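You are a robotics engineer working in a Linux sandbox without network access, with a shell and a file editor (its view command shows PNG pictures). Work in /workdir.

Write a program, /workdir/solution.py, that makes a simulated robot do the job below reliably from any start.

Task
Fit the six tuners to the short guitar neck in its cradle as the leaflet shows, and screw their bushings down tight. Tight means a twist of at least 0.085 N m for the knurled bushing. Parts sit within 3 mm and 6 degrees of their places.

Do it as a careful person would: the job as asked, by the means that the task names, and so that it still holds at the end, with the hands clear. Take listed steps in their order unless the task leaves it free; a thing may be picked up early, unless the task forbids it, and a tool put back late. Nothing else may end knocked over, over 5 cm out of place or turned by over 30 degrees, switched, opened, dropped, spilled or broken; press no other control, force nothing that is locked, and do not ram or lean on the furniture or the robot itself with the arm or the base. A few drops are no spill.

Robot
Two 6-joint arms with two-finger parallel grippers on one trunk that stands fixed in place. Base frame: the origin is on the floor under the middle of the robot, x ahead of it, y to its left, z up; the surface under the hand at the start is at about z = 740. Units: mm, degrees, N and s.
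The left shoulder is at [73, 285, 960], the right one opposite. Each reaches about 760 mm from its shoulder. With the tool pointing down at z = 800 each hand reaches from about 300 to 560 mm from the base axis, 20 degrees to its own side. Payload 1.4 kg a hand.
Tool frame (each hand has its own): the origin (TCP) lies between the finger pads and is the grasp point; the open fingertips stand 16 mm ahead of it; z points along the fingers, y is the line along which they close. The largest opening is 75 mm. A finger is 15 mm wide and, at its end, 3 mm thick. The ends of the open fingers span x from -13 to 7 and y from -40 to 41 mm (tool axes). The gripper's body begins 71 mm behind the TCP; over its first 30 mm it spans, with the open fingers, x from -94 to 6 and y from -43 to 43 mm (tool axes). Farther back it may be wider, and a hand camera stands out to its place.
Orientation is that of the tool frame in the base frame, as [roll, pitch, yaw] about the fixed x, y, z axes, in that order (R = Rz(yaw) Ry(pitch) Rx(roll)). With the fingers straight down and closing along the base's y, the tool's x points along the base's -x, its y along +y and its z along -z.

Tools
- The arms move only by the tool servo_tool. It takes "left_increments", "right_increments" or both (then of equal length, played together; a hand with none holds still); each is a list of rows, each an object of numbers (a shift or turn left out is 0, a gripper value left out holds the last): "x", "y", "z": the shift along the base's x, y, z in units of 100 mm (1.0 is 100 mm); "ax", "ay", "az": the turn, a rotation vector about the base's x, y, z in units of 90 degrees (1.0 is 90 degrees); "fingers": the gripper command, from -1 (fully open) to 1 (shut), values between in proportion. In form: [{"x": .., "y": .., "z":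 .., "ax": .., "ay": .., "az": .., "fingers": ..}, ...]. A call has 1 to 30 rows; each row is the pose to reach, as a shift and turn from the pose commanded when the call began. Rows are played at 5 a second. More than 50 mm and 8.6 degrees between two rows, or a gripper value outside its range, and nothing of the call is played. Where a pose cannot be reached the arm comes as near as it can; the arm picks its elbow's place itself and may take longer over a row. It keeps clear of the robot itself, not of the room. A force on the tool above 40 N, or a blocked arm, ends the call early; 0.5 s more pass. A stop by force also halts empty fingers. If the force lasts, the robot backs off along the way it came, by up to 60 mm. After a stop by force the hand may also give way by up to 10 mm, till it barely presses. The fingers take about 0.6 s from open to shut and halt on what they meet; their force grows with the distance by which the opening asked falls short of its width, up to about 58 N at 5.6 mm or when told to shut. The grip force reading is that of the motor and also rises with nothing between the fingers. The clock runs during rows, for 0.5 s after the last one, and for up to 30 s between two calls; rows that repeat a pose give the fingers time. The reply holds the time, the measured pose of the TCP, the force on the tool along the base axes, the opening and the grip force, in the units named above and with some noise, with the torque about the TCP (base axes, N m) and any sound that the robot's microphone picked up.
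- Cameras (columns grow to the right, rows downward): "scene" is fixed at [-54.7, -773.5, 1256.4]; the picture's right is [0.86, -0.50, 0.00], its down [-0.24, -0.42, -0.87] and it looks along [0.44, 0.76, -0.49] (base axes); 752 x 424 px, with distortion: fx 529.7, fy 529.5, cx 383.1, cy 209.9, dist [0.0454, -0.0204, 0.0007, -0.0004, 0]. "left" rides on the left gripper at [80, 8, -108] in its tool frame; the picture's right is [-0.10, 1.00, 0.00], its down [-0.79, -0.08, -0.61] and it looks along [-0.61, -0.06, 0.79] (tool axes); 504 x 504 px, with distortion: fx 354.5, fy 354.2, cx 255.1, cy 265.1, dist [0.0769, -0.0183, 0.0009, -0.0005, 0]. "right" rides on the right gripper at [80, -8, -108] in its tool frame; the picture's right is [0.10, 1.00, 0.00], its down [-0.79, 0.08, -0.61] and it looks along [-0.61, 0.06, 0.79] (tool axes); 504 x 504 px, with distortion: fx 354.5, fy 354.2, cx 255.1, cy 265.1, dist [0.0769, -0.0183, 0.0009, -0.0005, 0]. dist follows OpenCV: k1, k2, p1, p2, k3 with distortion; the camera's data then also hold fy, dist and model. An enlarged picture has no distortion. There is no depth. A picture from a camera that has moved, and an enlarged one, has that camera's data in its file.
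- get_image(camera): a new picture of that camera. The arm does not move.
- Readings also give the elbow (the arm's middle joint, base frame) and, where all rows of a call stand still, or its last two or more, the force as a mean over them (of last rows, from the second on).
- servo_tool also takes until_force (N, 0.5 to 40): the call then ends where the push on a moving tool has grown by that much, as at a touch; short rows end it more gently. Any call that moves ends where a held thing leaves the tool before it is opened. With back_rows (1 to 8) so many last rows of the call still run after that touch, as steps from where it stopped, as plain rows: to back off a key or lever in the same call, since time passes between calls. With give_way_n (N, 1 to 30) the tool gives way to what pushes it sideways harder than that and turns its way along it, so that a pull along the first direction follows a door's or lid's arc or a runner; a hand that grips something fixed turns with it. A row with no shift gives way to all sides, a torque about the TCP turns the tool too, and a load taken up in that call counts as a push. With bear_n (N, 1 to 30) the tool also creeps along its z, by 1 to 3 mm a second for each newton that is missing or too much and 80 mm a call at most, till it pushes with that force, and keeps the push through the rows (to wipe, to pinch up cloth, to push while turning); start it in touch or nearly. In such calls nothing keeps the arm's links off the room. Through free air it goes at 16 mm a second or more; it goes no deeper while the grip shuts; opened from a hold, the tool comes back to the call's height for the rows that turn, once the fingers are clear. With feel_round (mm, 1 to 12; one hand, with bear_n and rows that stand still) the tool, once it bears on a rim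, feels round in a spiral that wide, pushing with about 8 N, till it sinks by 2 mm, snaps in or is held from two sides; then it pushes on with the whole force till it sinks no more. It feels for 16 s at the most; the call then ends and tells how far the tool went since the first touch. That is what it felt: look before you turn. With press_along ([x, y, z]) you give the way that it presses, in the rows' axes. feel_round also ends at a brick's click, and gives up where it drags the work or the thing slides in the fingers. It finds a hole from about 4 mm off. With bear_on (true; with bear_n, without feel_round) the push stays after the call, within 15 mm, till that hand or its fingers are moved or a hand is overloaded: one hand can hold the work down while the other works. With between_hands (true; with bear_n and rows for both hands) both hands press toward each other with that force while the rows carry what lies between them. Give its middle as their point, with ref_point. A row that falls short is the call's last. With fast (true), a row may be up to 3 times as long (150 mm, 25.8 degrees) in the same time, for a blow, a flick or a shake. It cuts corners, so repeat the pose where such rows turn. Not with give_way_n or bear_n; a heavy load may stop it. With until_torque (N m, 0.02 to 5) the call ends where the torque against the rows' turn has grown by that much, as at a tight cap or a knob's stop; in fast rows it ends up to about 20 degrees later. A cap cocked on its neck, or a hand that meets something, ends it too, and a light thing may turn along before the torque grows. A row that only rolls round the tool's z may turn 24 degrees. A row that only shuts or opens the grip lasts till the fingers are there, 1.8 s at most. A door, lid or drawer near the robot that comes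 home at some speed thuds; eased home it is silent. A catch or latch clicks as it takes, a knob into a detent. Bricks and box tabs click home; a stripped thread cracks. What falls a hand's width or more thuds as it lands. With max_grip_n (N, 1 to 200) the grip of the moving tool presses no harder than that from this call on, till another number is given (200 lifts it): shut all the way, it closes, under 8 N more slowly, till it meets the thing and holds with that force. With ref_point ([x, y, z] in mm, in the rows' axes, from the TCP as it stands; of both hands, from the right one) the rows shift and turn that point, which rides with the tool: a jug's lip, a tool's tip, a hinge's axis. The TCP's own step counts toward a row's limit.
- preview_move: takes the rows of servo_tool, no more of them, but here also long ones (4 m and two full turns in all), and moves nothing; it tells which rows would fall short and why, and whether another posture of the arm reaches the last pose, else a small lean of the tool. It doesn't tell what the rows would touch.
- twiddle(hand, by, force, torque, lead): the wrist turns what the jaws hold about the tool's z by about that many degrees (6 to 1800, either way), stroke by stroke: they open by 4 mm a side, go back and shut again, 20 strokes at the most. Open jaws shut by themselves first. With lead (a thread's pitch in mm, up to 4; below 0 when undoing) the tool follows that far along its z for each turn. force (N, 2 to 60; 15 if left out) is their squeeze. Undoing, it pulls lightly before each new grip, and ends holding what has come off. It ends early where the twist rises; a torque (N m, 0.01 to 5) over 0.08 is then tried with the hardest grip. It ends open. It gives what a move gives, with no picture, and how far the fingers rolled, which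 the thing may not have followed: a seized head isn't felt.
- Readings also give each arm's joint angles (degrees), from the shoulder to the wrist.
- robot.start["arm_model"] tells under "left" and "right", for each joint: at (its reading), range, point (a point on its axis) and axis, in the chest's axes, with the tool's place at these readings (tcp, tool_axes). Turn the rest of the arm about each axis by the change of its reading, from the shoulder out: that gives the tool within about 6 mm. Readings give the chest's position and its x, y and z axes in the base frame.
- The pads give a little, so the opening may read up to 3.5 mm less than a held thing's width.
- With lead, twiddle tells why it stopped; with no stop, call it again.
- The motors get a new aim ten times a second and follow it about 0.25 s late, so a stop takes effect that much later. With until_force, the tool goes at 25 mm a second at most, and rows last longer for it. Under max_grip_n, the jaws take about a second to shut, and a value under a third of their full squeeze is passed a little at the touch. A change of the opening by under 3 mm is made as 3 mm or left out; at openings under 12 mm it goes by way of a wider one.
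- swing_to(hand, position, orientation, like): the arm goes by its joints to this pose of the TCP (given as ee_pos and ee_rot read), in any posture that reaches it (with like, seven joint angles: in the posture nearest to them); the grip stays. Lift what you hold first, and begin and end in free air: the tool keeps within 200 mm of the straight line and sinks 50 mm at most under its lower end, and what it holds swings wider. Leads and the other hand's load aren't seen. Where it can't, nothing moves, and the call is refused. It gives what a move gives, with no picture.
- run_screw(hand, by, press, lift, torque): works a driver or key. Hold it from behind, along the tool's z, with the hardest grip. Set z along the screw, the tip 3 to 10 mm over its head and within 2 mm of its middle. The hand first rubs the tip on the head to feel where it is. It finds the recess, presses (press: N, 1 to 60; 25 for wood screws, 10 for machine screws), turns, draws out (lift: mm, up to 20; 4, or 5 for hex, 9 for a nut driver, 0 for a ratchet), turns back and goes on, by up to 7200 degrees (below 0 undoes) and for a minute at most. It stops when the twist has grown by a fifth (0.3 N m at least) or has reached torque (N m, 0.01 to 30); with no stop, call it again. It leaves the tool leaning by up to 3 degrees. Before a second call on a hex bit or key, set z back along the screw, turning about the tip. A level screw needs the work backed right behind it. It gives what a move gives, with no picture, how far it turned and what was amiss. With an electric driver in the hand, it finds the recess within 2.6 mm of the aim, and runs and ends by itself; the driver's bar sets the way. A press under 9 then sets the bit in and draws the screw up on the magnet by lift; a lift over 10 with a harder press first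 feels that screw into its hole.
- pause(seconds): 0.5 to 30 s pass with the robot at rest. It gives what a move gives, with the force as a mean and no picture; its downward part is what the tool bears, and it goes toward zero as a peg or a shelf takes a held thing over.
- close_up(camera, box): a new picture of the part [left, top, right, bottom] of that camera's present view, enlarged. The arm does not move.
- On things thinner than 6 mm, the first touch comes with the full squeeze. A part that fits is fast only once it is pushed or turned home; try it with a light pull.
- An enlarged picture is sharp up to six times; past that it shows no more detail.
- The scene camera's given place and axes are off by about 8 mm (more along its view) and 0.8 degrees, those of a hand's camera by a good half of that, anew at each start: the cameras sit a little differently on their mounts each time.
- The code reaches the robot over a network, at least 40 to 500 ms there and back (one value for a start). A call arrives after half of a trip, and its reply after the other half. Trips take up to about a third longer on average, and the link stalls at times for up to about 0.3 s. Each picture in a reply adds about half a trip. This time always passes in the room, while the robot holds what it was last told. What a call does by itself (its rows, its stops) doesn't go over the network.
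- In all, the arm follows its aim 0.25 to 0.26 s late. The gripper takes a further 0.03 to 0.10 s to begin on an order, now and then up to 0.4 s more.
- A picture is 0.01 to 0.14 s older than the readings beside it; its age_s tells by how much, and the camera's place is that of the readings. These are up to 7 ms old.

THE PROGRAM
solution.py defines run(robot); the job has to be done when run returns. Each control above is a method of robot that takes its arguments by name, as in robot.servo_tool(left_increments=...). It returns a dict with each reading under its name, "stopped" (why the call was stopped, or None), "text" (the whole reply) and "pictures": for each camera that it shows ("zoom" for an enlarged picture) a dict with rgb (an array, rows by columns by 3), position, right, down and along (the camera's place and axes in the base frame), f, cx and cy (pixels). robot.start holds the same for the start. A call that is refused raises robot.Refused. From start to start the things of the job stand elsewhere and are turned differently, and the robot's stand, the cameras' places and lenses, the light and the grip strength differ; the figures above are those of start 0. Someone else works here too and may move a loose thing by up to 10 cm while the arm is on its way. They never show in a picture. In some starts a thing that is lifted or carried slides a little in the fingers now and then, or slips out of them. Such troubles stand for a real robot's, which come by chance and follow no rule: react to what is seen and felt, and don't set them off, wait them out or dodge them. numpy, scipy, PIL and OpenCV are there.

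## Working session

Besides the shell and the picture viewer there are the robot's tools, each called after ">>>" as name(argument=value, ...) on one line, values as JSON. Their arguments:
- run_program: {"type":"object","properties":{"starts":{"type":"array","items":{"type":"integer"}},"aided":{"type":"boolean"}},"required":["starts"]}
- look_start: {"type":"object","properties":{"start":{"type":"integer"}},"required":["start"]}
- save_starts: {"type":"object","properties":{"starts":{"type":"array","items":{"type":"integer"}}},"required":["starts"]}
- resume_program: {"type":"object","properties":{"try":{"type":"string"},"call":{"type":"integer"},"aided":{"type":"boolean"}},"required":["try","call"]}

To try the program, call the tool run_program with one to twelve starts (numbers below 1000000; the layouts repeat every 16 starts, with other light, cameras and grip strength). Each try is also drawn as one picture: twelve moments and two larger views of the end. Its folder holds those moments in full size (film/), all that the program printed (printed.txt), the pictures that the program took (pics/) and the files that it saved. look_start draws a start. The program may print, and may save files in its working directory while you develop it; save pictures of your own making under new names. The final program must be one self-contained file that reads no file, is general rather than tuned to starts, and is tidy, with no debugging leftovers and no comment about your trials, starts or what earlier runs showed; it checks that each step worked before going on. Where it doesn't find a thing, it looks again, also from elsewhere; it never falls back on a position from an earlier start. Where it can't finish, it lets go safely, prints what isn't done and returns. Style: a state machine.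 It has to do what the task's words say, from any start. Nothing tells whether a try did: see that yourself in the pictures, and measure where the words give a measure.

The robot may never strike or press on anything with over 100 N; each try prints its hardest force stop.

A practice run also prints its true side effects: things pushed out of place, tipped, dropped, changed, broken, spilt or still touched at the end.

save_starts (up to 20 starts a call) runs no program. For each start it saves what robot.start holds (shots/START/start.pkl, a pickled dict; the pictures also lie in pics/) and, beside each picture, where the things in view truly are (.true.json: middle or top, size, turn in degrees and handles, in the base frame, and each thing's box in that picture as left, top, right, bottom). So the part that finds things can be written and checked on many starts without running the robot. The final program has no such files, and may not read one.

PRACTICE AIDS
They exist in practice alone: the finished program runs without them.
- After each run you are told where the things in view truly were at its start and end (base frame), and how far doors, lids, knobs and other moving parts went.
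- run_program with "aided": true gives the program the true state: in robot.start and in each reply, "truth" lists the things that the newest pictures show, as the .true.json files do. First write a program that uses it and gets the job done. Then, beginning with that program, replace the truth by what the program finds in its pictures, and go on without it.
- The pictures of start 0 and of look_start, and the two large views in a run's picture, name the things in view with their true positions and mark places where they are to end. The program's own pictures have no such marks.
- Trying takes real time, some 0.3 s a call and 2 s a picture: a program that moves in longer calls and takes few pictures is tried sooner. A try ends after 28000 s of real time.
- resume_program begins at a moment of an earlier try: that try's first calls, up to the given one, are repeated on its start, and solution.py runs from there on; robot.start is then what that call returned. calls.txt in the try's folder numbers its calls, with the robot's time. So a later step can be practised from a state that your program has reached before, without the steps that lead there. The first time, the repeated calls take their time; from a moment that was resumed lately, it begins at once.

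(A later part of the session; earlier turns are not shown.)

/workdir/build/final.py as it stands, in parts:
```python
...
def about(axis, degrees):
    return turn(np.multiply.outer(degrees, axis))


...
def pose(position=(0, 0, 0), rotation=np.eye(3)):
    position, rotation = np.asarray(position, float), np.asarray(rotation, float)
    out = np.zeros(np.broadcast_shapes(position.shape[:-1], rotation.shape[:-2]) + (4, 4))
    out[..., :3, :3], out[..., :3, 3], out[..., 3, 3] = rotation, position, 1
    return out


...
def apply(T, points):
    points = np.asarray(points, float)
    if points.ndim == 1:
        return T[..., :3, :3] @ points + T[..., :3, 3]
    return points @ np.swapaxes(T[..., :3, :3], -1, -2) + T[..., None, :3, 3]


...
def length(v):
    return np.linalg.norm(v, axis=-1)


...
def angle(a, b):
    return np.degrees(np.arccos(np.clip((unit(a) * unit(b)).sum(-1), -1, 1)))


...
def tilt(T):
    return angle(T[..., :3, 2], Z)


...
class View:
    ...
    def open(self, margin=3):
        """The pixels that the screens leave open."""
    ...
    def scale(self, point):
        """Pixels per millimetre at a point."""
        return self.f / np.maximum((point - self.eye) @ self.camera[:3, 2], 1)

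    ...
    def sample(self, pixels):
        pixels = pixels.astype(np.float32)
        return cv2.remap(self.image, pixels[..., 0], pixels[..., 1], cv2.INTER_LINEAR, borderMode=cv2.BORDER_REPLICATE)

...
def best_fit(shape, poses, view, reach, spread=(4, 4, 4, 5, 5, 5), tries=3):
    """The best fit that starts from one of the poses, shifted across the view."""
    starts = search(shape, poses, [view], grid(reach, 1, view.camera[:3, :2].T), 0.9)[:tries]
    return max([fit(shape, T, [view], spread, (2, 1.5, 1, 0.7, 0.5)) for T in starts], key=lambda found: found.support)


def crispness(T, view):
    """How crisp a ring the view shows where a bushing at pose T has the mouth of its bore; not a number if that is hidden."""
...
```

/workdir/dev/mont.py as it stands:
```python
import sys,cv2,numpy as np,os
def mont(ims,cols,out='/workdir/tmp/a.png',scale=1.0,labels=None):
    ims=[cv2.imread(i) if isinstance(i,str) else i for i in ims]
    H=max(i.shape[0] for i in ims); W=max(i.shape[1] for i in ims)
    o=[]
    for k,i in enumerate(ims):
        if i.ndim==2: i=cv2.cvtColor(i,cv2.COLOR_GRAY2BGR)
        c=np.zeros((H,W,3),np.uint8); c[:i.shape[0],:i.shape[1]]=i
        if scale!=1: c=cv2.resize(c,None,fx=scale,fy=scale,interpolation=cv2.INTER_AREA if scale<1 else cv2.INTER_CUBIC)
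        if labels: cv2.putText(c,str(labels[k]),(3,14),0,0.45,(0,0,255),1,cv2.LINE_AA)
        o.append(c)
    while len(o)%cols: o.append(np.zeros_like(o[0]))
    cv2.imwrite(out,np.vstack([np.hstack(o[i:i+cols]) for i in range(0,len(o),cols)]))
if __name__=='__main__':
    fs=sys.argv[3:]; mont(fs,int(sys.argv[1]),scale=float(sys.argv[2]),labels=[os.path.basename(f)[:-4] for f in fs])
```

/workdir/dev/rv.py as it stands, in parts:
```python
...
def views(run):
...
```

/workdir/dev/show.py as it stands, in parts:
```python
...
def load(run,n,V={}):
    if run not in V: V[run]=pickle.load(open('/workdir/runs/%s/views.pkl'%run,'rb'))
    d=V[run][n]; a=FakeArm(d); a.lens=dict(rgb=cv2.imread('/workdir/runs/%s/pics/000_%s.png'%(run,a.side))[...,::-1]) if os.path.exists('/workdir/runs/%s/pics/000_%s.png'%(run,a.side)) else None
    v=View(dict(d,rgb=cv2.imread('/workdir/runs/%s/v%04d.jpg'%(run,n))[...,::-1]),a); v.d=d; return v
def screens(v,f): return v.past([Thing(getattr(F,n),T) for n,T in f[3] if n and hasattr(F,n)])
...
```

```bash
cd /workdir/dev; cat dv.py | head -40; cat f3.py; cat harness.py | head -150
```

```text
"""dev helpers around the built program"""
import sys,time,pickle,os,cv2,numpy as np
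sys.path[:0]=['/workdir/build','/workdir/dev']
import final as F
from final import *
np.set_printoptions(precision=2,suppress=True,linewidth=200)
class Spy:
    """wraps the robot: counts calls, keeps the truth, prints stops"""
    def __init__(s,robot): s.r=robot; s.start=robot.start; s.Refused=robot.Refused; s.n=0; s.truth=robot.start.get('truth',[]); s.known={}; s.last=robot.start; s.t0=time.time(); s.npic=0
    def __getattr__(s,name):
        def f(**kw):
            r=getattr(s.r,name)(**kw); s.n+=1
            if 'clock' in r: s.last=r
            if r['pictures']: s.truth=r.get('truth',[]); s.npic+=1
            head=r['text'].split('clock')[0].strip()
            if 'clock' in r and (r['stopped'] or head): print('   [%d] %s stopped=%s | %s'%(s.n,name,r['stopped'],head[:250]))
            for l in r['text'].split('\n'):
                if 'sound' in l or ('out of reach' in l and l not in head): print('   [%d]'%s.n,l[:250])
            return r
        return f
    def stamp(s): return '[%d t=%.0f real=%.0f pics=%d]'%(s.n,s.last['clock'],time.time()-s.t0,s.npic)
def overlay(view,items,scale=1):
    im=cv2.resize(np.ascontiguousarray(view.rgb[...,::-1]),None,fx=scale,fy=scale,interpolation=cv2.INTER_CUBIC)
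    for shape,T in items:
        idx,px,n,col=view.edges(shape,T)
        for p,c in zip(px,col): cv2.circle(im,tuple(((p+.5)*scale*16-8).astype(int)),12,(0,0,255) if c.any() else (0,255,0),-1,cv2.LINE_AA,4)
    return im
def pack(v,**kw):
    return dict(png=cv2.imencode('.png',v.rgb)[1],f=v.f,cx=v.centre[0],cy=v.centre[1],side=v.arm.side,q=v.q,slack=v.slack,width=v.width,errors=v.arm.errors.copy(),mount=v.arm.given_mount,**kw)
class FakeArm(ArmModel):
    def __init__(s,d): s.side=d['side']; s.errors=d['errors']; s.given_mount=d['mount']; s.q=d['q']; s.slack=d['slack']; s.width=d['width']
def unpack(d,errors=None,run=None):
    a=FakeArm(d)
    if run: a.lens=dict(rgb=cv2.imread(run+'/pics/000_%s.png'%a.side)[...,::-1])
    if errors is not None: a.errors=errors
    v=View(dict(d,rgb=cv2.imdecode(d['png'],1)),a); v.d=d; return v
from mont import mont
from show import *
np.set_printoptions(linewidth=200,suppress=True,precision=2)
for run,n in [('054_start23',51),('054_start23',86),('054_start23',110),('054_start23',115),('054_start27',37),('054_start27',120),('054_start21',39),('054_start21',125),('054_start31',112),('054_start30',117)]:
    v=load(run,n); f=max([f for f in v.d['fits'] if f[0]=='TUNER'],key=lambda f:f[2]); v=screens(v,f)
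    print(run,n,[(round(g[2],2),round(tilt(g[1])),round(g[1][2,3])) for g in v.d['fits'] if g[0]=='TUNER'])
    T=f[1]; pixel=v.project(apply(T,BUTTON))
    rot=np.vstack([np.eye(3)[None],TILTS])@about(Z,bearing(T[:3,0]))
    pts=np.array([v.at_height(pixel,z) for z in resting(TUNERS,rot,738)])
    t=time.time(); starts=search(TUNER,anchored(TUNERS,pts,rot),[v],grid(5,1,v.camera[:3,:2].T),.9); t1=time.time()
    for S in starts[:7]:
        g=fit(TUNER,S,[v],(4,4,4,5,5,5),(2,1.5,1,.7,.5)); print('   start',turn_of(S[:3,:3]@about(Z,-bearing(T[:3,0])))[:2].round(),'->%.2f'%g.support,g.pose[:3,3],g.pose[:3,2],'tilt %.0f'%tilt(g.pose),'low %.1f'%apply(g.pose,TUNER.corners)[:,2].min(),'post %.2f'%support(POST,g.pose,[v])[0])
    print('   t',t1-t,time.time()-t1)
"""runs the built program with logging; STOP=callable(job,state) ends early; resumes from pickles"""
from dv import *
import traceback,io,glob,builtins
LOG=None; VIEWS=[]; SPY=None
def log(*a):
    LOG.write(' '.join(str(x) for x in a)+'\n'); LOG.flush()
def short(t): return '%s%s y%d t%d'%(t['name'].split()[-1][:4],[int(c) for c in t['centre']],t.get('yaw',0),t.get('tilt',0))
def near(p,n=1):
    T=[t for t in SPY.truth if 'centre' in t and any(k in t['name'] for k in('sealed','knurled','guitar neck'))]
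    return ' '.join(short(t) for t in sorted(T,key=lambda t:length(np.subtract(t['centre'],p)))[:n])
def P(T): return '%s t%.1f b%.0f'%(T[:3,3].round(1),tilt(T),bearing(T[:3,0]))
def wrap(cls,name,after=None,before=None):
    f=getattr(cls,name)
    def g(*a,**k):
        b=before(*a,**k) if before else None
        r=f(*a,**k)
        if after: after(r,b,*a,**k)
        return r
    setattr(cls,name,g)
NAMES={id(getattr(F,n)):n for n in 'TUNER BUSHING CRADLE NECK BOARD POST LEAFLET'.split()}
class Pick(pickle.Pickler):
    def persistent_id(s,o):
        if isinstance(o,Spy): return 'robot'
        return GLOBALS.get(id(o))
class Unpick(pickle.Unpickler):
    def persistent_load(s,k): return SPY if k=='robot' else eval(k,vars(F))
GLOBALS={id(eval(k,vars(F))):k for k in [n for n,v in vars(F).items() if isinstance(v,(Shape,Kind,Grip))]+['%s.grips[%d]'%(k,i) for k in('TUNERS','BUSHINGS') for i in range(len(getattr(F,k).grips))]}
def install():
    def say(*a):
        log('PRINT',*a); builtins.print(*a); e=sys.exc_info()[1]
        if e is not None and not isinstance(e,Trouble): log(traceback.format_exc())
    F.print=say
    import dv; dv.print=log
    def looked(v,b,arm,point=None,size=None):
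        v.n=len(VIEWS); v.rec=dict(pack(v),call=SPY.n,truth=[t for t in SPY.truth if 'centre' in t],point=point,size=size,fits=[]); v.rec.pop('png'); v.rec['pic']=SPY.npic; VIEWS.append(v.rec)
        cv2.imwrite('v%04d.jpg'%v.n,v.rgb[...,::-1],[cv2.IMWRITE_JPEG_QUALITY,95])
    wrap(Arm,'look',looked)
    def fitted(r,b,shape,T,views,*a,**k):
        for v in views: v.rec['fits'].append((NAMES.get(id(shape)),r.pose,r.support,[(GLOBALS.get(id(t.shape)),t.pose.copy()) for t in v.screens[1:]]))
    wrap(F,'fit',fitted)
    last=lambda:'v%d '%(len(VIEWS)-1)+' '.join('%s%.2f'%(k[0],max(f[2] for f in VIEWS[-1]['fits'] if f[0]==k)) for k in dict.fromkeys(f[0] for f in VIEWS[-1]['fits']) if k)
    wrap(Scene,'examine',lambda r,b,s,arm,p,lv:log('  examine',p.round(),last(),'->',(s.parts[-1].kind.name+' '+P(s.parts[-1].pose)+' | '+near(s.parts[-1].middle)) if len(s.dismissed)==b else 'nothing'),lambda s,*a:len(s.dismissed))
    wrap(Scene,'take_stock',lambda r,b,s,arm,*a:log('  stock v%d'%r.n,arm.side,'parts',len(s.parts),'dropped',[p.middle.round() for p in b if p not in s.parts]),lambda s,*a:list(s.parts))
    wrap(Scene,'sight',lambda r,b,s,p,arm:log('  sight',r,last(),P(p.pose),'moved',gap(b,p.pose)[:3].round(1),'|',near(p.middle)),lambda s,p,arm:p.pose)
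    wrap(Scene,'track',lambda r,b,s,t,v,*a,**k:(not r or v.rec['size']) and log('  track',NAMES[id(t.shape)],r,last(),P(t.pose),'moved',gap(b,t.pose).round(1)),lambda s,t,*a,**k:t.pose)
    wrap(Scene,'track_fretboard',lambda r,b,s,v:log('  fretboard',r,last(),P(s.neck.pose),'moved',gap(b,s.neck.pose).round(1),'|',near(s.neck.middle if 0 else apply(s.neck.pose,[0,217,0]))),lambda s,v:s.neck.pose)
    wrap(Scene,'local',lambda r,b,s,t,v:log('    local',last(),gap(t.pose,r@t.pose).round(1)))
    wrap(Scene,'check_tuner',lambda r,b,s,p,v:log('  check_tuner',r,gap(s.pocket(b),p.pose).round(1),'|',near(p.middle)),lambda s,p,v:p.place)
    wrap(Scene,'check_bushing',lambda r,b,s,p,v:log('  check_bushing',r if r is None else round(r,2),last(),P(p.pose),'|',near(p.middle)))
    wrap(Scene,'find_large_things',lambda r,b,s,v:log('  large',[t and P(t.pose) for t in(s.neck,s.board,s.leaflet)]))
    wrap(Job,'study_hold',lambda r,b,j,v,*a:log('  hold',last(),'w%.1f'%j.hold.arm.width,'offset',j.hold.offset[:3,3].round(1),'change',gap(b,j.hold.offset).round(1),'at',P(j.hold.thing.pose),'|',near(j.hold.thing.middle)),lambda j,*a:j.hold.offset)
    wrap(Job,'sink',lambda r,b,j,m,d,u:log('  sink',d,r,'lag',gap(raised(m,-d)@inv(j.hold.offset),j.hold.arm.tool())[:3].round(1),'F',j.hold.arm.force,'before %.1f'%u),lambda j,*a:j.hold.arm.force[2])
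    wrap(Job,'take',lambda r,b,j,c,*a:log('  took w%.1f'%c.arm.width,SPY.stamp()),lambda j,c,*a:log('  take cost %.1f'%c.cost,c.arm.side,'w',c.grip.width,P(c.tool),'q',c.arm.joints(c.tool).round()))
    wrap(Route,'destination',lambda r,b,s,h:log('  destination',P(r),'q',h.arm.joints(r@inv(h.offset)).round()))
    wrap(Arm,'grip',lambda r,b,a,o,**k:VERBOSE and log('    grip',o,'w%.1f'%a.width,'err',gap(a.goal,a.tool())[:3].round(1),'F',a.force))
    wrap(Arm,'follow',lambda r,b,a,p,*x,**k:k.get('free',True) or log('    turn',r,'q6 %.0f lag %.2f'%(a.q[5],(a.aim-a.q)[5]),'err',gap(a.goal,a.tool())[:3].round(1),'F',a.force,'M',a.torque))
    for nm in('line','creep'): wrap(Arm,nm,lambda r,b,a,T,*x,nm=nm,**k:VERBOSE>1 and log('      ',nm,r,'by',gap(b,T)[:3].round(1),'err',gap(T,a.tool()).round(1),'F',a.force),lambda a,*x,**k:a.tool())
    wrap(F,'strokes',lambda r,b,*a:log('  strokes',r[0].side,len(r[1])*5,'lean %.0f'%(180-tilt(r[1][0])),'q3min %.0f'%r[0].joints(r[1])[:,2].min()))
VERBOSE=0
def main(robot,stop=None,resume=None,hook=None):
    global LOG,SPY
    LOG=open('log.txt','w'); SPY=Spy(robot); install(); state=State.CALIBRATE
    if resume:
        if not isinstance(resume,str):
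            def off(f):
                j,_=Unpick(open(f,'rb')).load(); return sum(length(forward(a.side,a.q)[:3,3]-robot.start[a.side+'_ee_pos']) for a in j.arms)
            resume=min(resume,key=off); log('resume',resume,off(resume))
        job,name=Unpick(open(resume,'rb')).load(); state=State[name]; SPY.n=int(resume.split('_')[-1][:-4])
    else: job=Job(SPY)
    os.makedirs('states',exist_ok=True)
    class Stop(BaseException): pass
    for st in State:
        def before(j,*a,st=st):
            if st is not State.DECIDE:
                log('==',st.name,SPY.stamp()); Pick(open('states/%s_%d.pkl'%(st.name,SPY.n),'wb')).dump((j,st.name))
                if stop and stop(j,st): raise Stop
        wrap(Job,st.value,None,before)
    if hook: state=hook(job,state) or state
    try: job.run(state)
    except Stop: pass
    except Exception: log(traceback.format_exc()); builtins.print(traceback.format_exc()[-700:])
    log('END',SPY.stamp()); builtins.print(SPY.stamp()); pickle.dump(VIEWS,open('views.pkl','wb'))
```

```bash
cd /workdir/dev; cat > e1.py <<'E'
from show import *
import glob,random
rows=[]
random.seed(1)
for p in sorted(glob.glob('/workdir/runs/05[48]_*/views.pkl')):
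    run=p.split('/')[-2]; V=pickle.load(open(p,'rb')); up=[];inv_=[]
    for n,d in enumerate(V):
        fs=[f for f in d['fits'] if f[0]=='BUSHING' and f[2]>.6]
        if not fs or not d['size']: continue
        f=max(fs,key=lambda f:f[2]); c=apply(f[1],HEAD)
        T=[t for t in d['truth'] if 'knurled' in t['name'] and length(np.subtract(t['centre'],c)[:2])<8]
        if not T or T[0]['centre'][2]>770: continue
        t=T[0].get('tilt',0)
        if t<3: up.append((run,n,0,f))
        elif t>177: inv_.append((run,n,1,f))
    rows+=inv_+random.sample(up,min(len(up),9))
print(len(rows),sum(r[2] for r in rows))
pickle.dump(rows,open('/workdir/tmp/endon.pkl','wb'))
E
python3 e1.py
cat > e2.py <<'E'
from show import *
rows=pickle.load(open('/workdir/tmp/endon.pkl','rb')); out=[]
for run,n,flipped,f in rows:
    v=screens(load(run,n),f); T=f[1]; c=apply(T,HEAD)
    R=T[:3,:3] if (T[2,2]>0) else (T@END_OVER_END)[:3,:3]
    slant=angle(v.eye-c,Z); res=[]
    for rot in (np.eye(3),about(X,180)):
        S=pose(c,rot)@pose(-HEAD)
        g=best_fit(BUSHING,[S],v,2,(4,4,4,5,5,5)); res.append((g.support,crispness(g.pose,v),crispness(g.pose@END_OVER_END,v),tilt(g.pose)))
    out.append((run,n,flipped,slant,v.scale(c),res))
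pickle.dump(out,open('/workdir/tmp/endon2.pkl','wb'))
for fl in (1,0):
    print('flipped',fl)
    for run,n,flipped,slant,sc,res in sorted(out,key=lambda o:o[3]):
        if flipped==fl and (fl or slant<19): print('%s:%d slant %.0f sc %.1f'%(run,n,slant,sc),'up s%.2f dc%.2f'%(res[0][0],res[0][2]-res[0][1]),'inv s%.2f dc%.2f'%(res[1][0],res[1][2]-res[1][1]))
E
python3 e2.py
```

```text
492 276
flipped 1
058_start106:800 slant 4 sc 10.9 up s0.92 dc0.01 inv s0.74 dc-0.02
058_start106:551 slant 4 sc 10.8 up s0.92 dc0.02 inv s0.74 dc-0.02
058_start106:526 slant 4 sc 10.8 up s0.92 dc0.03 inv s0.73 dc-0.00
058_start106:683 slant 4 sc 10.7 up s0.92 dc0.01 inv s0.74 dc-0.03
058_start106:384 slant 4 sc 10.8 up s0.92 dc0.02 inv s0.74 dc-0.02
058_start106:759 slant 4 sc 10.9 up s0.92 dc0.01 inv s0.74 dc-0.04
058_start106:824 slant 5 sc 10.9 up s0.92 dc0.03 inv s0.73 dc-0.02
058_start106:792 slant 5 sc 10.8 up s0.92 dc0.03 inv s0.72 dc-0.02
058_start106:514 slant 5 sc 10.8 up s0.92 dc0.03 inv s0.75 dc-0.03
058_start106:395 slant 5 sc 10.8 up s0.92 dc0.02 inv s0.74 dc-0.04
058_start106:421 slant 5 sc 10.8 up s0.92 dc0.01 inv s0.74 dc-0.03
058_start106:796 slant 5 sc 10.9 up s0.92 dc0.01 inv s0.74 dc-0.03
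058_start106:675 slant 5 sc 10.8 up s0.92 dc0.01 inv s0.74 dc-0.03
058_start106:534 slant 5 sc 10.9 up s0.92 dc0.02 inv s0.74 dc-0.03
058_start106:490 slant 5 sc 10.8 up s0.92 dc0.02 inv s0.74 dc-0.03
058_start106:639 slant 5 sc 10.8 up s0.92 dc0.02 inv s0.74 dc-0.03
058_start106:391 slant 5 sc 10.7 up s0.92 dc0.03 inv s0.75 dc-0.01
058_start106:739 slant 5 sc 10.8 up s0.92 dc0.01 inv s0.75 dc-0.02
058_start106:417 slant 5 sc 10.8 up s0.92 dc0.02 inv s0.74 dc-0.02
058_start106:747 slant 5 sc 10.8 up s0.92 dc0.02 inv s0.73 dc-0.01
058_start106:502 slant 5 sc 10.8 up s0.92 dc0.02 inv s0.73 dc-0.02
058_start106:474 slant 5 sc 10.8 up s0.92 dc0.01 inv s0.73 dc-0.03
058_start106:462 slant 5 sc 10.9 up s0.92 dc0.00 inv s0.74 dc-0.03
058_start106:522 slant 5 sc 10.8 up s0.92 dc0.01 inv s0.74 dc-0.03
058_start106:408 slant 5 sc 10.8 up s0.92 dc0.02 inv s0.75 dc-0.03
058_start106:780 slant 5 sc 10.8 up s0.92 dc0.02 inv s0.74 dc-0.02
058_start106:555 slant 5 sc 10.7 up s0.92 dc0.02 inv s0.73 dc-0.02
058_start106:679 slant 5 sc 10.7 up s0.92 dc0.02 inv s0.72 dc-0.02
058_start106:719 slant 5 sc 10.7 up s0.91 dc0.03 inv s0.74 dc-0.02
058_start106:542 slant 5 sc 10.7 up s0.92 dc0.01 inv s0.74 dc-0.02
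058_start106:671 slant 5 sc 10.7 up s0.92 dc0.03 inv s0.73 dc-0.02
058_start106:579 slant 5 sc 10.8 up s0.92 dc0.01 inv s0.74 dc-0.03
058_start106:599 slant 5 sc 10.8 up s0.92 dc0.01 inv s0.74 dc-0.03
058_start106:595 slant 5 sc 10.8 up s0.92 dc0.01 inv s0.74 dc-0.02
058_start106:603 slant 5 sc 10.8 up s0.92 dc0.01 inv s0.74 dc-0.02
058_start106:425 slant 5 sc 10.8 up s0.92 dc0.02 inv s0.74 dc-0.02
058_start106:450 slant 5 sc 10.9 up s0.92 dc0.03 inv s0.75 dc-0.02
058_start106:400 slant 5 sc 10.8 up s0.92 dc0.03 inv s0.75 dc-0.02
058_start106:655 slant 5 sc 10.8 up s0.92 dc0.03 inv s0.74 dc-0.03
058_start106:767 slant 5 sc 10.8 up s0.92 dc0.00 inv s0.74 dc-0.03
058_start106:731 slant 5 sc 10.8 up s0.92 dc0.03 inv s0.74 dc-0.02
058_start106:812 slant 5 sc 10.8 up s0.92 dc0.04 inv s0.73 dc-0.02
058_start106:563 slant 5 sc 10.8 up s0.92 dc0.03 inv s0.73 dc-0.02
058_start106:651 slant 5 sc 10.9 up s0.92 dc0.03 inv s0.73 dc-0.02
058_start106:458 slant 5 sc 10.7 up s0.92 dc0.03 inv s0.73 dc-0.03
058_start103:216 slant 5 sc 10.8 up s0.92 dc-0.01 inv s0.80 dc-0.01
058_start106:607 slant 5 sc 10.9 up s0.92 dc0.02 inv s0.73 dc-0.01
058_start106:494 slant 5 sc 10.8 up s0.92 dc0.02 inv s0.75 dc-0.02
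058_start106:715 slant 5 sc 10.8 up s0.92 dc0.03 inv s0.73 dc-0.01
058_start106:643 slant 5 sc 10.8 up s0.92 dc0.03 inv s0.74 dc-0.02
058_start103:200 slant 5 sc 10.7 up s0.92 dc0.03 inv s0.89 dc-0.00
058_start106:687 slant 5 sc 10.8 up s0.92 dc0.02 inv s0.75 dc-0.03
058_start106:518 slant 5 sc 10.7 up s0.91 dc0.02 inv s0.74 dc-0.03
058_start106:751 slant 5 sc 10.7 up s0.92 dc0.02 inv s0.74 dc-0.01
058_start106:438 slant 5 sc 10.9 up s0.92 dc0.03 inv s0.74 dc-0.01
058_start106:772 slant 5 sc 10.9 up s0.92 dc0.02 inv s0.75 dc-0.02
058_start106:703 slant 5 sc 10.9 up s0.92 dc0.03 inv s0.75 dc-0.02
058_start106:546 slant 5 sc 10.9 up s0.92 dc0.02 inv s0.74 dc-0.02
058_start106:567 slant 5 sc 10.8 up s0.92 dc0.02 inv s0.75 dc-0.02
058_start106:571 slant 5 sc 10.9 up s0.92 dc0.03 inv s0.73 dc-0.01
058_start106:784 slant 5 sc 10.8 up s0.92 dc0.03 inv s0.72 dc-0.02
058_start106:699 slant 5 sc 10.8 up s0.92 dc0.01 inv s0.72 dc-0.01
058_start106:820 slant 5 sc 10.8 up s0.92 dc0.03 inv s0.74 dc-0.02
058_start106:735 slant 5 sc 10.8 up s0.92 dc0.03 inv s0.73 dc-0.02
058_start106:627 slant 5 sc 10.8 up s0.92 dc0.02 inv s0.74 dc-0.01
058_start106:635 slant 5 sc 10.8 up s0.92 dc0.01 inv s0.73 dc-0.01
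058_start106:352 slant 5 sc 10.8 up s0.92 dc0.03 inv s0.71 dc0.02
058_start106:743 slant 5 sc 10.8 up s0.92 dc0.02 inv s0.74 dc-0.02
058_start106:482 slant 5 sc 10.9 up s0.92 dc0.02 inv s0.73 dc-0.02
058_start106:691 slant 5 sc 10.8 up s0.92 dc0.01 inv s0.74 dc-0.00
058_start106:361 slant 5 sc 10.8 up s0.92 dc0.01 inv s0.72 dc0.01
058_start106:470 slant 5 sc 10.8 up s0.92 dc0.03 inv s0.72 dc-0.00
058_start106:611 slant 5 sc 10.9 up s0.92 dc0.02 inv s0.73 dc-0.02
058_start106:667 slant 5 sc 10.8 up s0.92 dc0.03 inv s0.73 dc-0.01
058_start106:695 slant 5 sc 10.8 up s0.92 dc0.03 inv s0.73 dc-0.00
058_start106:530 slant 5 sc 10.8 up s0.92 dc0.02 inv s0.74 dc-0.02
058_start106:619 slant 5 sc 10.8 up s0.92 dc0.04 inv s0.72 dc-0.01
058_start106:631 slant 5 sc 10.8 up s0.92 dc0.03 inv s0.75 dc-0.01
058_start106:727 slant 5 sc 10.8 up s0.92 dc0.03 inv s0.73 dc-0.00
058_start106:466 slant 5 sc 10.8 up s0.92 dc0.02 inv s0.75 dc-0.03
058_start106:788 slant 5 sc 10.8 up s0.92 dc0.00 inv s0.74 dc-0.03
058_start106:763 slant 5 sc 10.7 up s0.92 dc0.03 inv s0.74 dc-0.01
058_start106:711 slant 5 sc 10.8 up s0.92 dc0.02 inv s0.74 dc-0.01
058_start106:723 slant 5 sc 10.8 up s0.92 dc0.02 inv s0.74 dc-0.01
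058_start106:442 slant 5 sc 10.8 up s0.92 dc0.04 inv s0.71 dc-0.00
058_start106:804 slant 5 sc 10.8 up s0.92 dc0.03 inv s0.75 dc-0.01
058_start106:583 slant 5 sc 10.9 up s0.92 dc0.03 inv s0.75 dc-0.01
058_start106:808 slant 5 sc 10.8 up s0.92 dc0.02 inv s0.73 dc-0.01
058_start106:510 slant 5 sc 10.8 up s0.92 dc0.02 inv s0.74 dc-0.03
058_start106:412 slant 5 sc 10.8 up s0.92 dc0.03 inv s0.74 dc-0.01
058_start106:828 slant 5 sc 10.9 up s0.92 dc0.02 inv s0.74 dc0.01
058_start106:663 slant 5 sc 10.8 up s0.92 dc0.02 inv s0.75 dc-0.01
058_start106:486 slant 5 sc 10.8 up s0.92 dc0.01 inv s0.74 dc-0.03
058_start106:707 slant 5 sc 10.9 up s0.92 dc0.01 inv s0.74 dc-0.02
058_start106:446 slant 5 sc 10.8 up s0.92 dc0.02 inv s0.74 dc-0.01
058_start106:429 slant 5 sc 10.8 up s0.92 dc0.04 inv s0.73 dc-0.01
058_start106:506 slant 5 sc 10.8 up s0.92 dc0.02 inv s0.72 dc0.02
058_start106:538 slant 5 sc 10.8 up s0.92 dc0.01 inv s0.74 dc-0.02
058_start106:498 slant 5 sc 10.8 up s0.92 dc0.01 inv s0.74 dc-0.00
058_start106:313 slant 5 sc 10.7 up s0.92 dc0.00 inv s0.77 dc0.00
058_start106:623 slant 5 sc 10.8 up s0.92 dc0.02 inv s0.75 dc-0.01
058_start106:575 slant 5 sc 10.9 up s0.92 dc0.01 inv s0.74 dc0.01
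058_start106:454 slant 5 sc 10.8 up s0.92 dc0.01 inv s0.75 dc-0.01
054_start22:51 slant 5 sc 5.1 up s0.92 dc0.02 inv s0.87 dc-0.02
058_start106:478 slant 6 sc 10.9 up s0.92 dc0.01 inv s0.75 dc-0.02
058_start106:816 slant 6 sc 10.9 up s0.92 dc0.01 inv s0.73 dc0.01
058_start106:587 slant 6 sc 10.9 up s0.92 dc0.01 inv s0.74 dc-0.00
058_start103:266 slant 6 sc 10.8 up s0.91 dc-0.01 inv s0.78 dc0.05
058_start106:433 slant 6 sc 10.8 up s0.92 dc0.02 inv s0.75 dc0.02
058_start106:659 slant 6 sc 10.9 up s0.92 dc-0.00 inv s0.74 dc0.01
058_start106:755 slant 6 sc 10.9 up s0.92 dc0.02 inv s0.73 dc0.02
058_start106:776 slant 6 sc 10.8 up s0.92 dc0.00 inv s0.75 dc0.02
058_start106:615 slant 6 sc 10.8 up s0.92 dc0.01 inv s0.75 dc0.02
058_start106:559 slant 6 sc 10.8 up s0.92 dc0.00 inv s0.74 dc0.00
058_start106:591 slant 6 sc 10.8 up s0.92 dc-0.03 inv s0.73 dc-0.01
058_start106:647 slant 6 sc 10.8 up s0.92 dc-0.07 inv s0.73 dc0.04
058_start106:343 slant 7 sc 10.8 up s0.92 dc-0.03 inv s0.67 dc-0.00
054_start23:206 slant 7 sc 10.7 up s0.85 dc0.08 inv s0.90 dc-0.19
058_start103:270 slant 8 sc 10.9 up s0.92 dc-0.05 inv s0.83 dc-0.07
058_start103:286 slant 8 sc 10.6 up s0.88 dc0.09 inv s0.84 dc-0.33
058_start103:190 slant 8 sc 10.9 up s0.92 dc-0.03 inv s0.80 dc-0.39
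058_start103:293 slant 8 sc 10.8 up s0.83 dc0.16 inv s0.85 dc-0.37
058_start103:201 slant 8 sc 6.8 up s0.92 dc-0.09 inv s0.89 dc-0.34
058_start103:214 slant 9 sc 10.6 up s0.83 dc0.07 inv s0.93 dc-0.70
058_start106:367 slant 10 sc 5.1 up s0.80 dc-0.00 inv s0.75 dc-0.59
058_start106:334 slant 11 sc 10.7 up s0.73 dc-0.42 inv s0.87 dc-1.75
058_start106:339 slant 11 sc 10.6 up s0.89 dc1.56 inv s0.86 dc-1.71
054_start23:207 slant 11 sc 6.8 up s0.90 dc1.61 inv s0.86 dc-1.44
058_start103:294 slant 12 sc 6.8 up s0.88 dc1.42 inv s0.83 dc-1.37
058_start106:322 slant 12 sc 5.1 up s0.90 dc0.88 inv s0.71 dc-1.22
058_start103:202 slant 12 sc 6.8 up s0.87 dc1.33 inv s0.91 dc-1.54
058_start106:328 slant 13 sc 5.1 up s0.90 dc1.06 inv s0.85 dc-1.12
058_start106:350 slant 14 sc 10.7 up s0.88 dc1.68 inv s0.90 dc-1.72
058_start106:358 slant 14 sc 10.7 up s0.90 dc1.64 inv s0.91 dc-1.61
054_start22:211 slant 14 sc 10.2 up s0.87 dc1.65 inv s0.87 dc-1.76
058_start103:295 slant 15 sc 6.8 up s0.86 dc1.37 inv s0.85 dc-1.51
054_start23:208 slant 15 sc 6.8 up s0.88 dc1.35 inv s0.89 dc-1.67
058_start106:335 slant 15 sc 6.7 up s0.89 dc1.38 inv s0.86 dc-1.67
058_start106:309 slant 16 sc 10.6 up s0.89 dc1.60 inv s0.92 dc-1.70
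058_start103:197 slant 17 sc 10.6 up s0.86 dc1.75 inv s0.89 dc-1.76
058_start103:217 slant 18 sc 6.9 up s0.88 dc1.25 inv s0.86 dc-1.50
058_start102:53 slant 18 sc 5.1 up s0.89 dc1.30 inv s0.82 dc-1.50
058_start106:314 slant 18 sc 6.9 up s0.88 dc1.59 inv s0.90 dc-1.68
058_start106:336 slant 19 sc 6.8 up s0.88 dc1.44 inv s0.86 dc-1.53
058_start106:362 slant 19 sc 6.9 up s0.87 dc1.17 inv s0.92 dc-1.12
058_start106:353 slant 19 sc 6.9 up s0.87 dc0.91 inv s0.90 dc-1.02
058_start106:344 slant 19 sc 6.9 up s0.89 dc1.21 inv s0.92 dc-1.26
058_start103:264 slant 20 sc 5.1 up s0.89 dc1.50 inv s0.77 dc-1.64
058_start103:218 slant 21 sc 7.0 up s0.86 dc1.35 inv s0.91 dc-1.45
058_start106:363 slant 21 sc 7.0 up s0.87 dc1.19 inv s0.91 dc-1.22
058_start106:354 slant 22 sc 6.9 up s0.87 dc0.59 inv s0.90 dc-0.63
058_start106:345 slant 22 sc 6.9 up s0.87 dc1.30 inv s0.91 dc-1.26
058_start103:271 slant 23 sc 7.0 up s0.88 dc0.29 inv s0.84 dc-0.31
058_start106:315 slant 23 sc 6.9 up s0.87 dc1.06 inv s0.84 dc-1.08
058_start103:268 slant 24 sc 10.8 up s0.87 dc1.63 inv s0.90 dc-1.65
058_start103:191 slant 25 sc 7.0 up s0.89 dc1.22 inv s0.94 dc-1.27
054_start23:44 slant 25 sc 5.1 up s0.87 dc1.66 inv s0.86 dc-1.77
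058_start103:43 slant 25 sc 5.1 up s0.88 dc1.60 inv s0.84 dc-1.69
058_start106:733 slant 25 sc 11.0 up s0.89 dc1.59 inv s0.87 dc-1.68
058_start106:778 slant 25 sc 11.0 up s0.89 dc1.55 inv s0.87 dc-1.60
058_start106:709 slant 25 sc 10.8 up s0.90 dc1.56 inv s0.87 dc-1.56
058_start106:641 slant 25 sc 10.9 up s0.89 dc1.40 inv s0.86 dc-1.50
058_start106:581 slant 25 sc 10.8 up s0.89 dc1.53 inv s0.86 dc-1.58
058_start106:693 slant 25 sc 10.8 up s0.89 dc1.56 inv s0.86 dc-1.64
058_start106:609 slant 26 sc 10.8 up s0.90 dc1.69 inv s0.88 dc-1.64
058_start106:753 slant 26 sc 10.9 up s0.89 dc1.60 inv s0.87 dc-1.60
058_start106:786 slant 26 sc 10.9 up s0.89 dc1.60 inv s0.87 dc-1.68
058_start106:532 slant 26 sc 10.9 up s0.89 dc1.43 inv s0.86 dc-1.51
058_start106:649 slant 26 sc 10.9 up s0.88 dc1.61 inv s0.87 dc-1.63
058_start106:427 slant 26 sc 10.9 up s0.90 dc1.45 inv s0.87 dc-1.56
058_start106:826 slant 26 sc 10.9 up s0.89 dc1.57 inv s0.86 dc-1.63
058_start106:701 slant 26 sc 10.8 up s0.90 dc1.44 inv s0.86 dc-1.51
058_start106:657 slant 26 sc 10.9 up s0.90 dc1.45 inv s0.87 dc-1.62
058_start106:544 slant 26 sc 10.9 up s0.90 dc1.34 inv s0.86 dc-1.45
058_start106:625 slant 26 sc 10.9 up s0.89 dc1.53 inv s0.86 dc-1.67
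058_start103:272 slant 26 sc 7.0 up s0.85 dc0.43 inv s0.86 dc-0.49
058_start106:697 slant 26 sc 10.9 up s0.90 dc1.43 inv s0.85 dc-1.57
058_start106:806 slant 26 sc 10.9 up s0.89 dc1.45 inv s0.86 dc-1.58
058_start106:774 slant 26 sc 10.9 up s0.90 dc1.44 inv s0.86 dc-1.57
058_start106:653 slant 26 sc 10.8 up s0.89 dc1.64 inv s0.88 dc-1.73
058_start106:476 slant 26 sc 10.9 up s0.90 dc1.55 inv s0.86 dc-1.61
058_start106:512 slant 26 sc 10.9 up s0.89 dc1.51 inv s0.87 dc-1.57
058_start106:423 slant 26 sc 10.8 up s0.89 dc1.54 inv s0.86 dc-1.59
058_start106:721 slant 26 sc 10.9 up s0.89 dc1.55 inv s0.85 dc-1.61
058_start106:822 slant 26 sc 10.9 up s0.90 dc1.46 inv s0.85 dc-1.51
058_start106:790 slant 26 sc 10.9 up s0.90 dc1.38 inv s0.86 dc-1.50
058_start106:488 slant 26 sc 10.9 up s0.89 dc1.61 inv s0.87 dc-1.69
058_start106:496 slant 26 sc 10.9 up s0.89 dc1.51 inv s0.86 dc-1.57
058_start106:464 slant 26 sc 10.9 up s0.89 dc1.46 inv s0.86 dc-1.49
058_start106:802 slant 26 sc 10.9 up s0.89 dc1.58 inv s0.87 dc-1.64
058_start106:713 slant 26 sc 10.8 up s0.89 dc1.46 inv s0.85 dc-1.55
058_start106:597 slant 26 sc 10.8 up s0.90 dc1.67 inv s0.87 dc-1.65
058_start106:557 slant 26 sc 10.8 up s0.89 dc1.60 inv s0.87 dc-1.64
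058_start106:410 slant 26 sc 10.9 up s0.89 dc1.45 inv s0.87 dc-1.57
058_start106:830 slant 26 sc 10.9 up s0.89 dc1.49 inv s0.87 dc-1.54
058_start106:613 slant 26 sc 10.9 up s0.90 dc1.52 inv s0.87 dc-1.60
058_start106:737 slant 26 sc 10.9 up s0.89 dc1.48 inv s0.86 dc-1.54
058_start106:585 slant 26 sc 10.9 up s0.90 dc1.50 inv s0.87 dc-1.59
058_start106:769 slant 26 sc 10.9 up s0.90 dc1.69 inv s0.87 dc-1.67
058_start106:484 slant 26 sc 10.9 up s0.89 dc1.40 inv s0.86 dc-1.45
058_start106:536 slant 26 sc 10.8 up s0.90 dc1.69 inv s0.87 dc-1.67
058_start106:665 slant 26 sc 10.9 up s0.89 dc1.57 inv s0.87 dc-1.62
058_start106:492 slant 26 sc 10.8 up s0.89 dc1.57 inv s0.87 dc-1.61
058_start106:705 slant 26 sc 10.9 up s0.89 dc1.48 inv s0.87 dc-1.66
058_start106:504 slant 26 sc 10.8 up s0.90 dc1.54 inv s0.86 dc-1.59
058_start106:435 slant 26 sc 10.9 up s0.89 dc1.56 inv s0.88 dc-1.62
058_start106:741 slant 26 sc 11.0 up s0.90 dc1.50 inv s0.87 dc-1.57
058_start106:516 slant 26 sc 10.9 up s0.89 dc1.46 inv s0.88 dc-1.60
058_start106:565 slant 26 sc 10.8 up s0.89 dc1.54 inv s0.87 dc-1.64
058_start106:393 slant 26 sc 11.0 up s0.90 dc1.40 inv s0.87 dc-1.48
058_start106:645 slant 26 sc 10.8 up s0.90 dc1.60 inv s0.87 dc-1.66
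058_start106:480 slant 26 sc 10.8 up s0.90 dc1.33 inv s0.86 dc-1.50
058_start106:460 slant 26 sc 10.9 up s0.90 dc1.63 inv s0.88 dc-1.66
058_start106:637 slant 26 sc 10.9 up s0.89 dc1.45 inv s0.86 dc-1.50
058_start106:745 slant 26 sc 10.9 up s0.90 dc1.67 inv s0.87 dc-1.68
058_start106:729 slant 26 sc 10.9 up s0.89 dc1.57 inv s0.88 dc-1.52
058_start106:468 slant 26 sc 10.9 up s0.89 dc1.51 inv s0.87 dc-1.60
058_start106:685 slant 26 sc 10.9 up s0.89 dc1.53 inv s0.87 dc-1.61
058_start106:605 slant 26 sc 10.9 up s0.89 dc1.52 inv s0.88 dc-1.66
058_start106:661 slant 26 sc 10.9 up s0.90 dc1.44 inv s0.86 dc-1.63
058_start106:569 slant 26 sc 10.8 up s0.89 dc1.64 inv s0.87 dc-1.69
058_start106:508 slant 26 sc 10.9 up s0.89 dc1.54 inv s0.87 dc-1.66
058_start106:448 slant 26 sc 10.8 up s0.89 dc1.51 inv s0.88 dc-1.60
058_start106:561 slant 26 sc 10.9 up s0.89 dc1.47 inv s0.86 dc-1.51
058_start106:548 slant 26 sc 10.8 up s0.89 dc1.43 inv s0.86 dc-1.48
058_start106:577 slant 26 sc 10.8 up s0.90 dc1.55 inv s0.85 dc-1.68
058_start106:573 slant 26 sc 11.0 up s0.89 dc1.51 inv s0.86 dc-1.52
058_start106:677 slant 26 sc 10.9 up s0.89 dc1.50 inv s0.87 dc-1.60
058_start106:444 slant 26 sc 10.9 up s0.90 dc1.56 inv s0.87 dc-1.60
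058_start106:761 slant 26 sc 10.8 up s0.89 dc1.59 inv s0.88 dc-1.65
058_start106:725 slant 26 sc 10.8 up s0.89 dc1.51 inv s0.86 dc-1.58
058_start106:814 slant 26 sc 10.8 up s0.90 dc1.55 inv s0.86 dc-1.62
058_start106:810 slant 26 sc 10.8 up s0.90 dc1.34 inv s0.85 dc-1.39
058_start106:397 slant 26 sc 10.9 up s0.89 dc1.62 inv s0.87 dc-1.64
058_start106:440 slant 26 sc 10.8 up s0.89 dc1.48 inv s0.85 dc-1.60
058_start106:621 slant 26 sc 10.8 up s0.90 dc1.63 inv s0.86 dc-1.58
058_start106:593 slant 26 sc 10.9 up s0.90 dc1.57 inv s0.86 dc-1.60
058_start106:452 slant 26 sc 10.9 up s0.90 dc1.46 inv s0.85 dc-1.46
058_start106:629 slant 26 sc 10.8 up s0.89 dc1.57 inv s0.87 dc-1.66
058_start106:528 slant 26 sc 10.8 up s0.90 dc1.53 inv s0.87 dc-1.56
058_start106:798 slant 26 sc 10.9 up s0.89 dc1.51 inv s0.88 dc-1.67
058_start106:673 slant 26 sc 10.9 up s0.90 dc1.46 inv s0.86 dc-1.53
058_start106:419 slant 26 sc 10.9 up s0.90 dc1.41 inv s0.87 dc-1.50
058_start106:589 slant 26 sc 10.8 up s0.89 dc1.50 inv s0.86 dc-1.55
058_start106:749 slant 26 sc 10.9 up s0.89 dc1.56 inv s0.86 dc-1.57
058_start106:524 slant 26 sc 10.9 up s0.90 dc1.46 inv s0.87 dc-1.59
058_start106:414 slant 26 sc 11.0 up s0.90 dc1.43 inv s0.86 dc-1.48
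058_start106:794 slant 26 sc 11.0 up s0.89 dc1.47 inv s0.86 dc-1.45
058_start106:717 slant 26 sc 10.9 up s0.89 dc1.46 inv s0.85 dc-1.56
058_start106:553 slant 26 sc 10.8 up s0.89 dc1.64 inv s0.87 dc-1.61
058_start106:601 slant 26 sc 10.8 up s0.90 dc1.47 inv s0.87 dc-1.50
058_start106:431 slant 26 sc 10.9 up s0.89 dc1.41 inv s0.86 dc-1.44
058_start106:540 slant 26 sc 11.0 up s0.89 dc1.34 inv s0.85 dc-1.35
058_start106:689 slant 26 sc 10.9 up s0.90 dc1.46 inv s0.85 dc-1.54
058_start106:633 slant 26 sc 10.9 up s0.89 dc1.53 inv s0.88 dc-1.55
058_start106:456 slant 27 sc 10.9 up s0.90 dc1.43 inv s0.86 dc-1.54
058_start106:818 slant 27 sc 10.9 up s0.90 dc1.59 inv s0.85 dc-1.67
058_start106:765 slant 27 sc 10.9 up s0.90 dc1.46 inv s0.85 dc-1.56
058_start106:669 slant 27 sc 10.8 up s0.90 dc1.39 inv s0.87 dc-1.50
058_start106:500 slant 27 sc 10.8 up s0.90 dc1.45 inv s0.86 dc-1.57
058_start106:782 slant 27 sc 10.8 up s0.90 dc1.52 inv s0.86 dc-1.55
058_start106:681 slant 27 sc 10.9 up s0.90 dc1.47 inv s0.87 dc-1.54
058_start106:757 slant 27 sc 10.9 up s0.90 dc1.57 inv s0.86 dc-1.57
058_start106:520 slant 27 sc 10.8 up s0.90 dc1.37 inv s0.85 dc-1.39
058_start106:617 slant 27 sc 10.9 up s0.90 dc1.48 inv s0.87 dc-1.57
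058_start106:404 slant 27 sc 10.9 up s0.90 dc1.36 inv s0.84 dc-1.43
058_start103:192 slant 27 sc 7.0 up s0.88 dc1.19 inv s0.92 dc-1.29
058_start106:472 slant 27 sc 10.8 up s0.90 dc1.42 inv s0.85 dc-1.52
058_start106:386 slant 27 sc 10.8 up s0.89 dc1.55 inv s0.84 dc-1.60
058_start106:379 slant 33 sc 10.9 up s0.87 dc2.06 inv s0.87 dc-2.17
054_start22:261 slant 65 sc 11.0 up s0.70 dc2.98 inv s0.94 dc-3.20
058_start102:250 slant 71 sc 11.0 up s0.66 dc2.64 inv s0.94 dc-2.69
054_start22:262 slant 73 sc 6.9 up s0.52 dc2.78 inv s0.82 dc-2.90
058_start102:251 slant 77 sc 6.8 up s0.65 dc2.36 inv s0.92 dc-2.40
054_start22:263 slant 78 sc 6.9 up s0.53 dc1.89 inv s0.82 dc-2.09
058_start102:252 slant 82 sc 6.9 up s0.71 dc1.03 inv s0.89 dc-0.94
flipped 0
054_start22:244 slant 3 sc 11.0 up s0.92 dc0.00 inv s0.58 dc0.01
054_start26:233 slant 5 sc 10.9 up s0.91 dc-0.00 inv s0.62 dc-0.01
058_start108:39 slant 6 sc 5.1 up s0.93 dc-0.08 inv s0.65 dc-0.00
054_start27:202 slant 6 sc 7.0 up s0.92 dc-0.13 inv s0.72 dc0.11
058_start104:42 slant 6 sc 5.1 up s0.93 dc0.01 inv s0.72 dc0.00
054_start25:219 slant 6 sc 11.0 up s0.92 dc0.03 inv s0.64 dc-0.03
054_start25:55 slant 6 sc 5.1 up s0.93 dc-0.11 inv s0.71 dc0.02
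058_start109:228 slant 7 sc 11.0 up s0.92 dc-0.24 inv s0.66 dc0.12
054_start25:230 slant 7 sc 6.9 up s0.91 dc0.04 inv s0.65 dc-0.04
054_start28:41 slant 7 sc 5.1 up s0.93 dc0.05 inv s0.72 dc-0.01
058_start105:40 slant 7 sc 5.1 up s0.91 dc0.04 inv s0.75 dc-0.02
058_start104:41 slant 8 sc 5.1 up s0.91 dc-0.19 inv s0.61 dc0.00
054_start28:61 slant 8 sc 5.1 up s0.93 dc-0.57 inv s0.68 dc0.03
054_start22:213 slant 9 sc 11.0 up s0.93 dc-1.03 inv s0.66 dc-0.13
058_start104:40 slant 9 sc 5.1 up s0.91 dc0.03 inv s0.63 dc-0.04
054_start25:59 slant 9 sc 5.1 up s0.93 dc-0.63 inv s0.79 dc-0.01
054_start20:46 slant 9 sc 5.1 up s0.91 dc-0.53 inv s0.58 dc-0.02
058_start110:46 slant 10 sc 5.1 up s0.93 dc-0.62 inv s0.66 dc1.01
058_start105:43 slant 10 sc 5.1 up s0.92 dc-0.77 inv s0.72 dc-0.07
054_start23:175 slant 10 sc 10.9 up s0.93 dc-1.89 inv s0.68 dc1.73
054_start30:46 slant 11 sc 5.1 up s0.93 dc-1.34 inv s0.67 dc1.36
054_start28:42 slant 11 sc 5.1 up s0.92 dc-0.92 inv s0.72 dc-0.06
058_start106:256 slant 12 sc 10.9 up s0.93 dc-2.11 inv s0.65 dc1.28
058_start108:40 slant 12 sc 5.1 up s0.89 dc-1.20 inv s0.69 dc1.06
054_start22:276 slant 13 sc 10.8 up s0.93 dc-2.47 inv s0.68 dc2.38
058_start101:219 slant 14 sc 7.0 up s0.93 dc-1.58 inv s0.74 dc1.55
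058_start102:209 slant 15 sc 11.0 up s0.92 dc-1.35 inv s0.74 dc1.24
054_start18:199 slant 15 sc 10.9 up s0.93 dc-2.38 inv s0.69 dc2.26
054_start18:223 slant 15 sc 6.8 up s0.93 dc-1.65 inv s0.65 dc1.69
054_start25:71 slant 15 sc 5.1 up s0.93 dc-1.64 inv s0.70 dc1.36
058_start110:208 slant 15 sc 10.9 up s0.93 dc-2.63 inv s0.69 dc2.48
054_start18:212 slant 15 sc 10.9 up s0.92 dc-2.56 inv s0.64 dc2.42
054_start27:42 slant 15 sc 5.1 up s0.91 dc-2.02 inv s0.64 dc2.09
054_start23:176 slant 17 sc 6.9 up s0.93 dc-2.05 inv s0.79 dc1.99
054_start21:40 slant 17 sc 5.1 up s0.92 dc-2.01 inv s0.65 dc2.10
058_start103:41 slant 17 sc 5.1 up s0.92 dc-2.18 inv s0.64 dc2.28
058_start100:41 slant 17 sc 5.1 up s0.94 dc-2.04 inv s0.68 dc2.22
058_start104:206 slant 18 sc 10.9 up s0.90 dc-2.91 inv s0.56 dc2.69
058_start101:42 slant 18 sc 5.1 up s0.92 dc-2.35 inv s0.66 dc2.41
058_start100:46 slant 18 sc 5.1 up s0.93 dc-2.08 inv s0.68 dc2.21
058_start101:59 slant 19 sc 5.1 up s0.93 dc-2.53 inv s0.68 dc2.59
054_start21:232 slant 19 sc 7.0 up s0.93 dc-1.89 inv s0.76 dc1.83
```

```bash
cd /workdir; sed -n '114,140p' runs/058_start106/log.txt | cut -c1-170; grep "examine.*bushing" runs/058_start106/log.txt | head -7 | cut -c1-150; for s in 100 110 104 109; do echo "--- $s"; grep -n PRINT runs/058_start$s/log.txt; done; cd dev; python3 show.py 058_start106 272,273,274,275 raw
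```

```text
  sink 4.5 True lag [-0.5 -0.2 -0.2] F [1.61 2.02 3.36] before 0.6
    local v97 C0.57 [-0.3  1.   1.2  0.  -0.   0.1]
  track TUNER True v97 C0.57 T0.89 [293.1  87.8 765.6] t0.2 b-179 moved [-0.  -0.1 -0.3  0.  -0.2  0.5]
  check_tuner True [-0.  -0.1 -0.3  0.  -0.2  0.5] | tune[278, 87, 785] y91 t0
== FETCH [211 t=417 real=1154 pics=98]
  track BUSHING False v98 B0.44 [ 445.2 -203.7  745.9] t91.1 b-105 moved [0. 0. 0. 0. 0. 0.]
  stock v98 left parts 11 dropped [array([ 439., -202.,  746.])]
  sight True v99 T0.85 [539.   47.2 737.6] t0.2 b-76 moved [ 0.2 -0.   0.3] | tune[542, 31, 760] y-166 t0
  take cost 2.0 left w 17 [538.2  50.2 757.7] t155.2 b104 q [-25.  66.  52.  47.  20.  47.]
  track TUNER True v100 T0.77 [538.   44.4 738.2] t0.2 b-76 moved [-1.  -2.9  0.6 -0.1 -0.  -0.2]
  track TUNER True v101 T0.79 [537.4  44.9 737.1] t0.2 b-76 moved [-0.6  0.5 -1.1 -0.   0.1 -0.1]
PRINT Trouble in FETCH: the fingers met something on their way down
== RECOVER [221 t=435 real=1185 pics=102]
== INSPECT [223 t=440 real=1188 pics=102]
    local v102 C0.52 [0.8 0.1 0.3 0.2 0.  0. ]
  track TUNER True v102 C0.52 T0.93 [294.9  45.3 764.6] t0.8 b-179 moved [ 0.6  0.2 -0.2  0.4  0.5  0.9]
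  check_tuner True [ 0.6  0.2 -0.2  0.4  0.5  0.9] | tune[278, 45, 785] y90 t0
    local v102 C0.54 T0.93 [0.8 0.1 0.3 0.2 0.  0. ]
  track TUNER True v102 C0.54 T0.93 [342.6   3.7 764.3] t0.1 b-0 moved [ 0.3  0.6 -0.4 -0.2 -0.  -0.4]
  check_tuner True [ 0.3  0.6 -0.5 -0.2 -0.  -0.4] | tune[356, 4, 785] y-90 t0
    local v102 C0.55 T0.93 [0.8 0.1 0.3 0.2 0.  0. ]
  track TUNER True v102 C0.55 T0.93 [294.8  86.6 764.8] t0.7 b-180 moved [ 0.5 -0.6 -0.2 -0.7  0.5  0.2]
  check_tuner True [ 0.5 -0.6 -0.2 -0.7  0.5  0.2] | tune[278, 87, 785] y91 t0
    local v102 C0.56 T0.93 [0.7 0.1 0.3 0.2 0.  0. ]
  track TUNER True v102 C0.56 T0.93 [294.7   4.1 764.6] t0.5 b-180 moved [ 0.4  0.9 -0.2  0.1  0.4  0.4]
  check_tuner True [ 0.4  0.9 -0.2  0.1  0.4  0.4] | tune[278, 4, 785] y90 t0
== SEARCH [225 t=444 real=1208 pics=103]
  examine [ 439. -200.  747.] v38 B0.91 -> bushing [ 444.8 -203.2  746.3] t91.0 b-105 | bush[437, -203, 747] y73 t92
  examine [335. -47. 747.] v39 B0.92 -> bushing [328.7 -42.2 746.2] t90.3 b54 | bush[332, -46, 747] y-126 t90
  examine [ 410. -127.  756.] v40 B0.92 -> bushing [ 409.3 -126.3  750.6] t0.7 b-0 | bush[408, -128, 755] y175 t0
  examine [ 513. -123.  747.] v41 B0.93 -> bushing [ 513.2 -124.1  739.7] t0.8 b-0 | bush[513, -125, 746] y8 t0
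  examine [230. -34. 747.] v42 B0.93 -> bushing [229.  -33.9 740.4] t0.3 b-1 | bush[226, -34, 746] y10 t0
  examine [401. -47. 747.] v43 B0.93 -> bushing [400.2 -46.5 741. ] t1.6 b-0 | bush[399, -47, 746] y79 t0
  examine [ 433. -201.  747.] v112 B0.83 -> bushing [ 441.8 -204.2  748.3] t91.5 b-105 | bush[437, -203, 747] y73 t92
--- 100
329:PRINT Trouble in INSPECT: the neck does not lie in its seat
352:PRINT Trouble in LAY_NECK: the cradle or the neck is not where it was
--- 110
228:PRINT Trouble in INSPECT: the neck does not lie in its seat
299:PRINT Trouble in FETCH: the jaws closed on 0 mm instead of 13
--- 104
407:PRINT Trouble in SCREW: the jaws missed the bushing's head
--- 109
307:PRINT Trouble in FETCH: the jaws closed on 0 mm instead of 13
```

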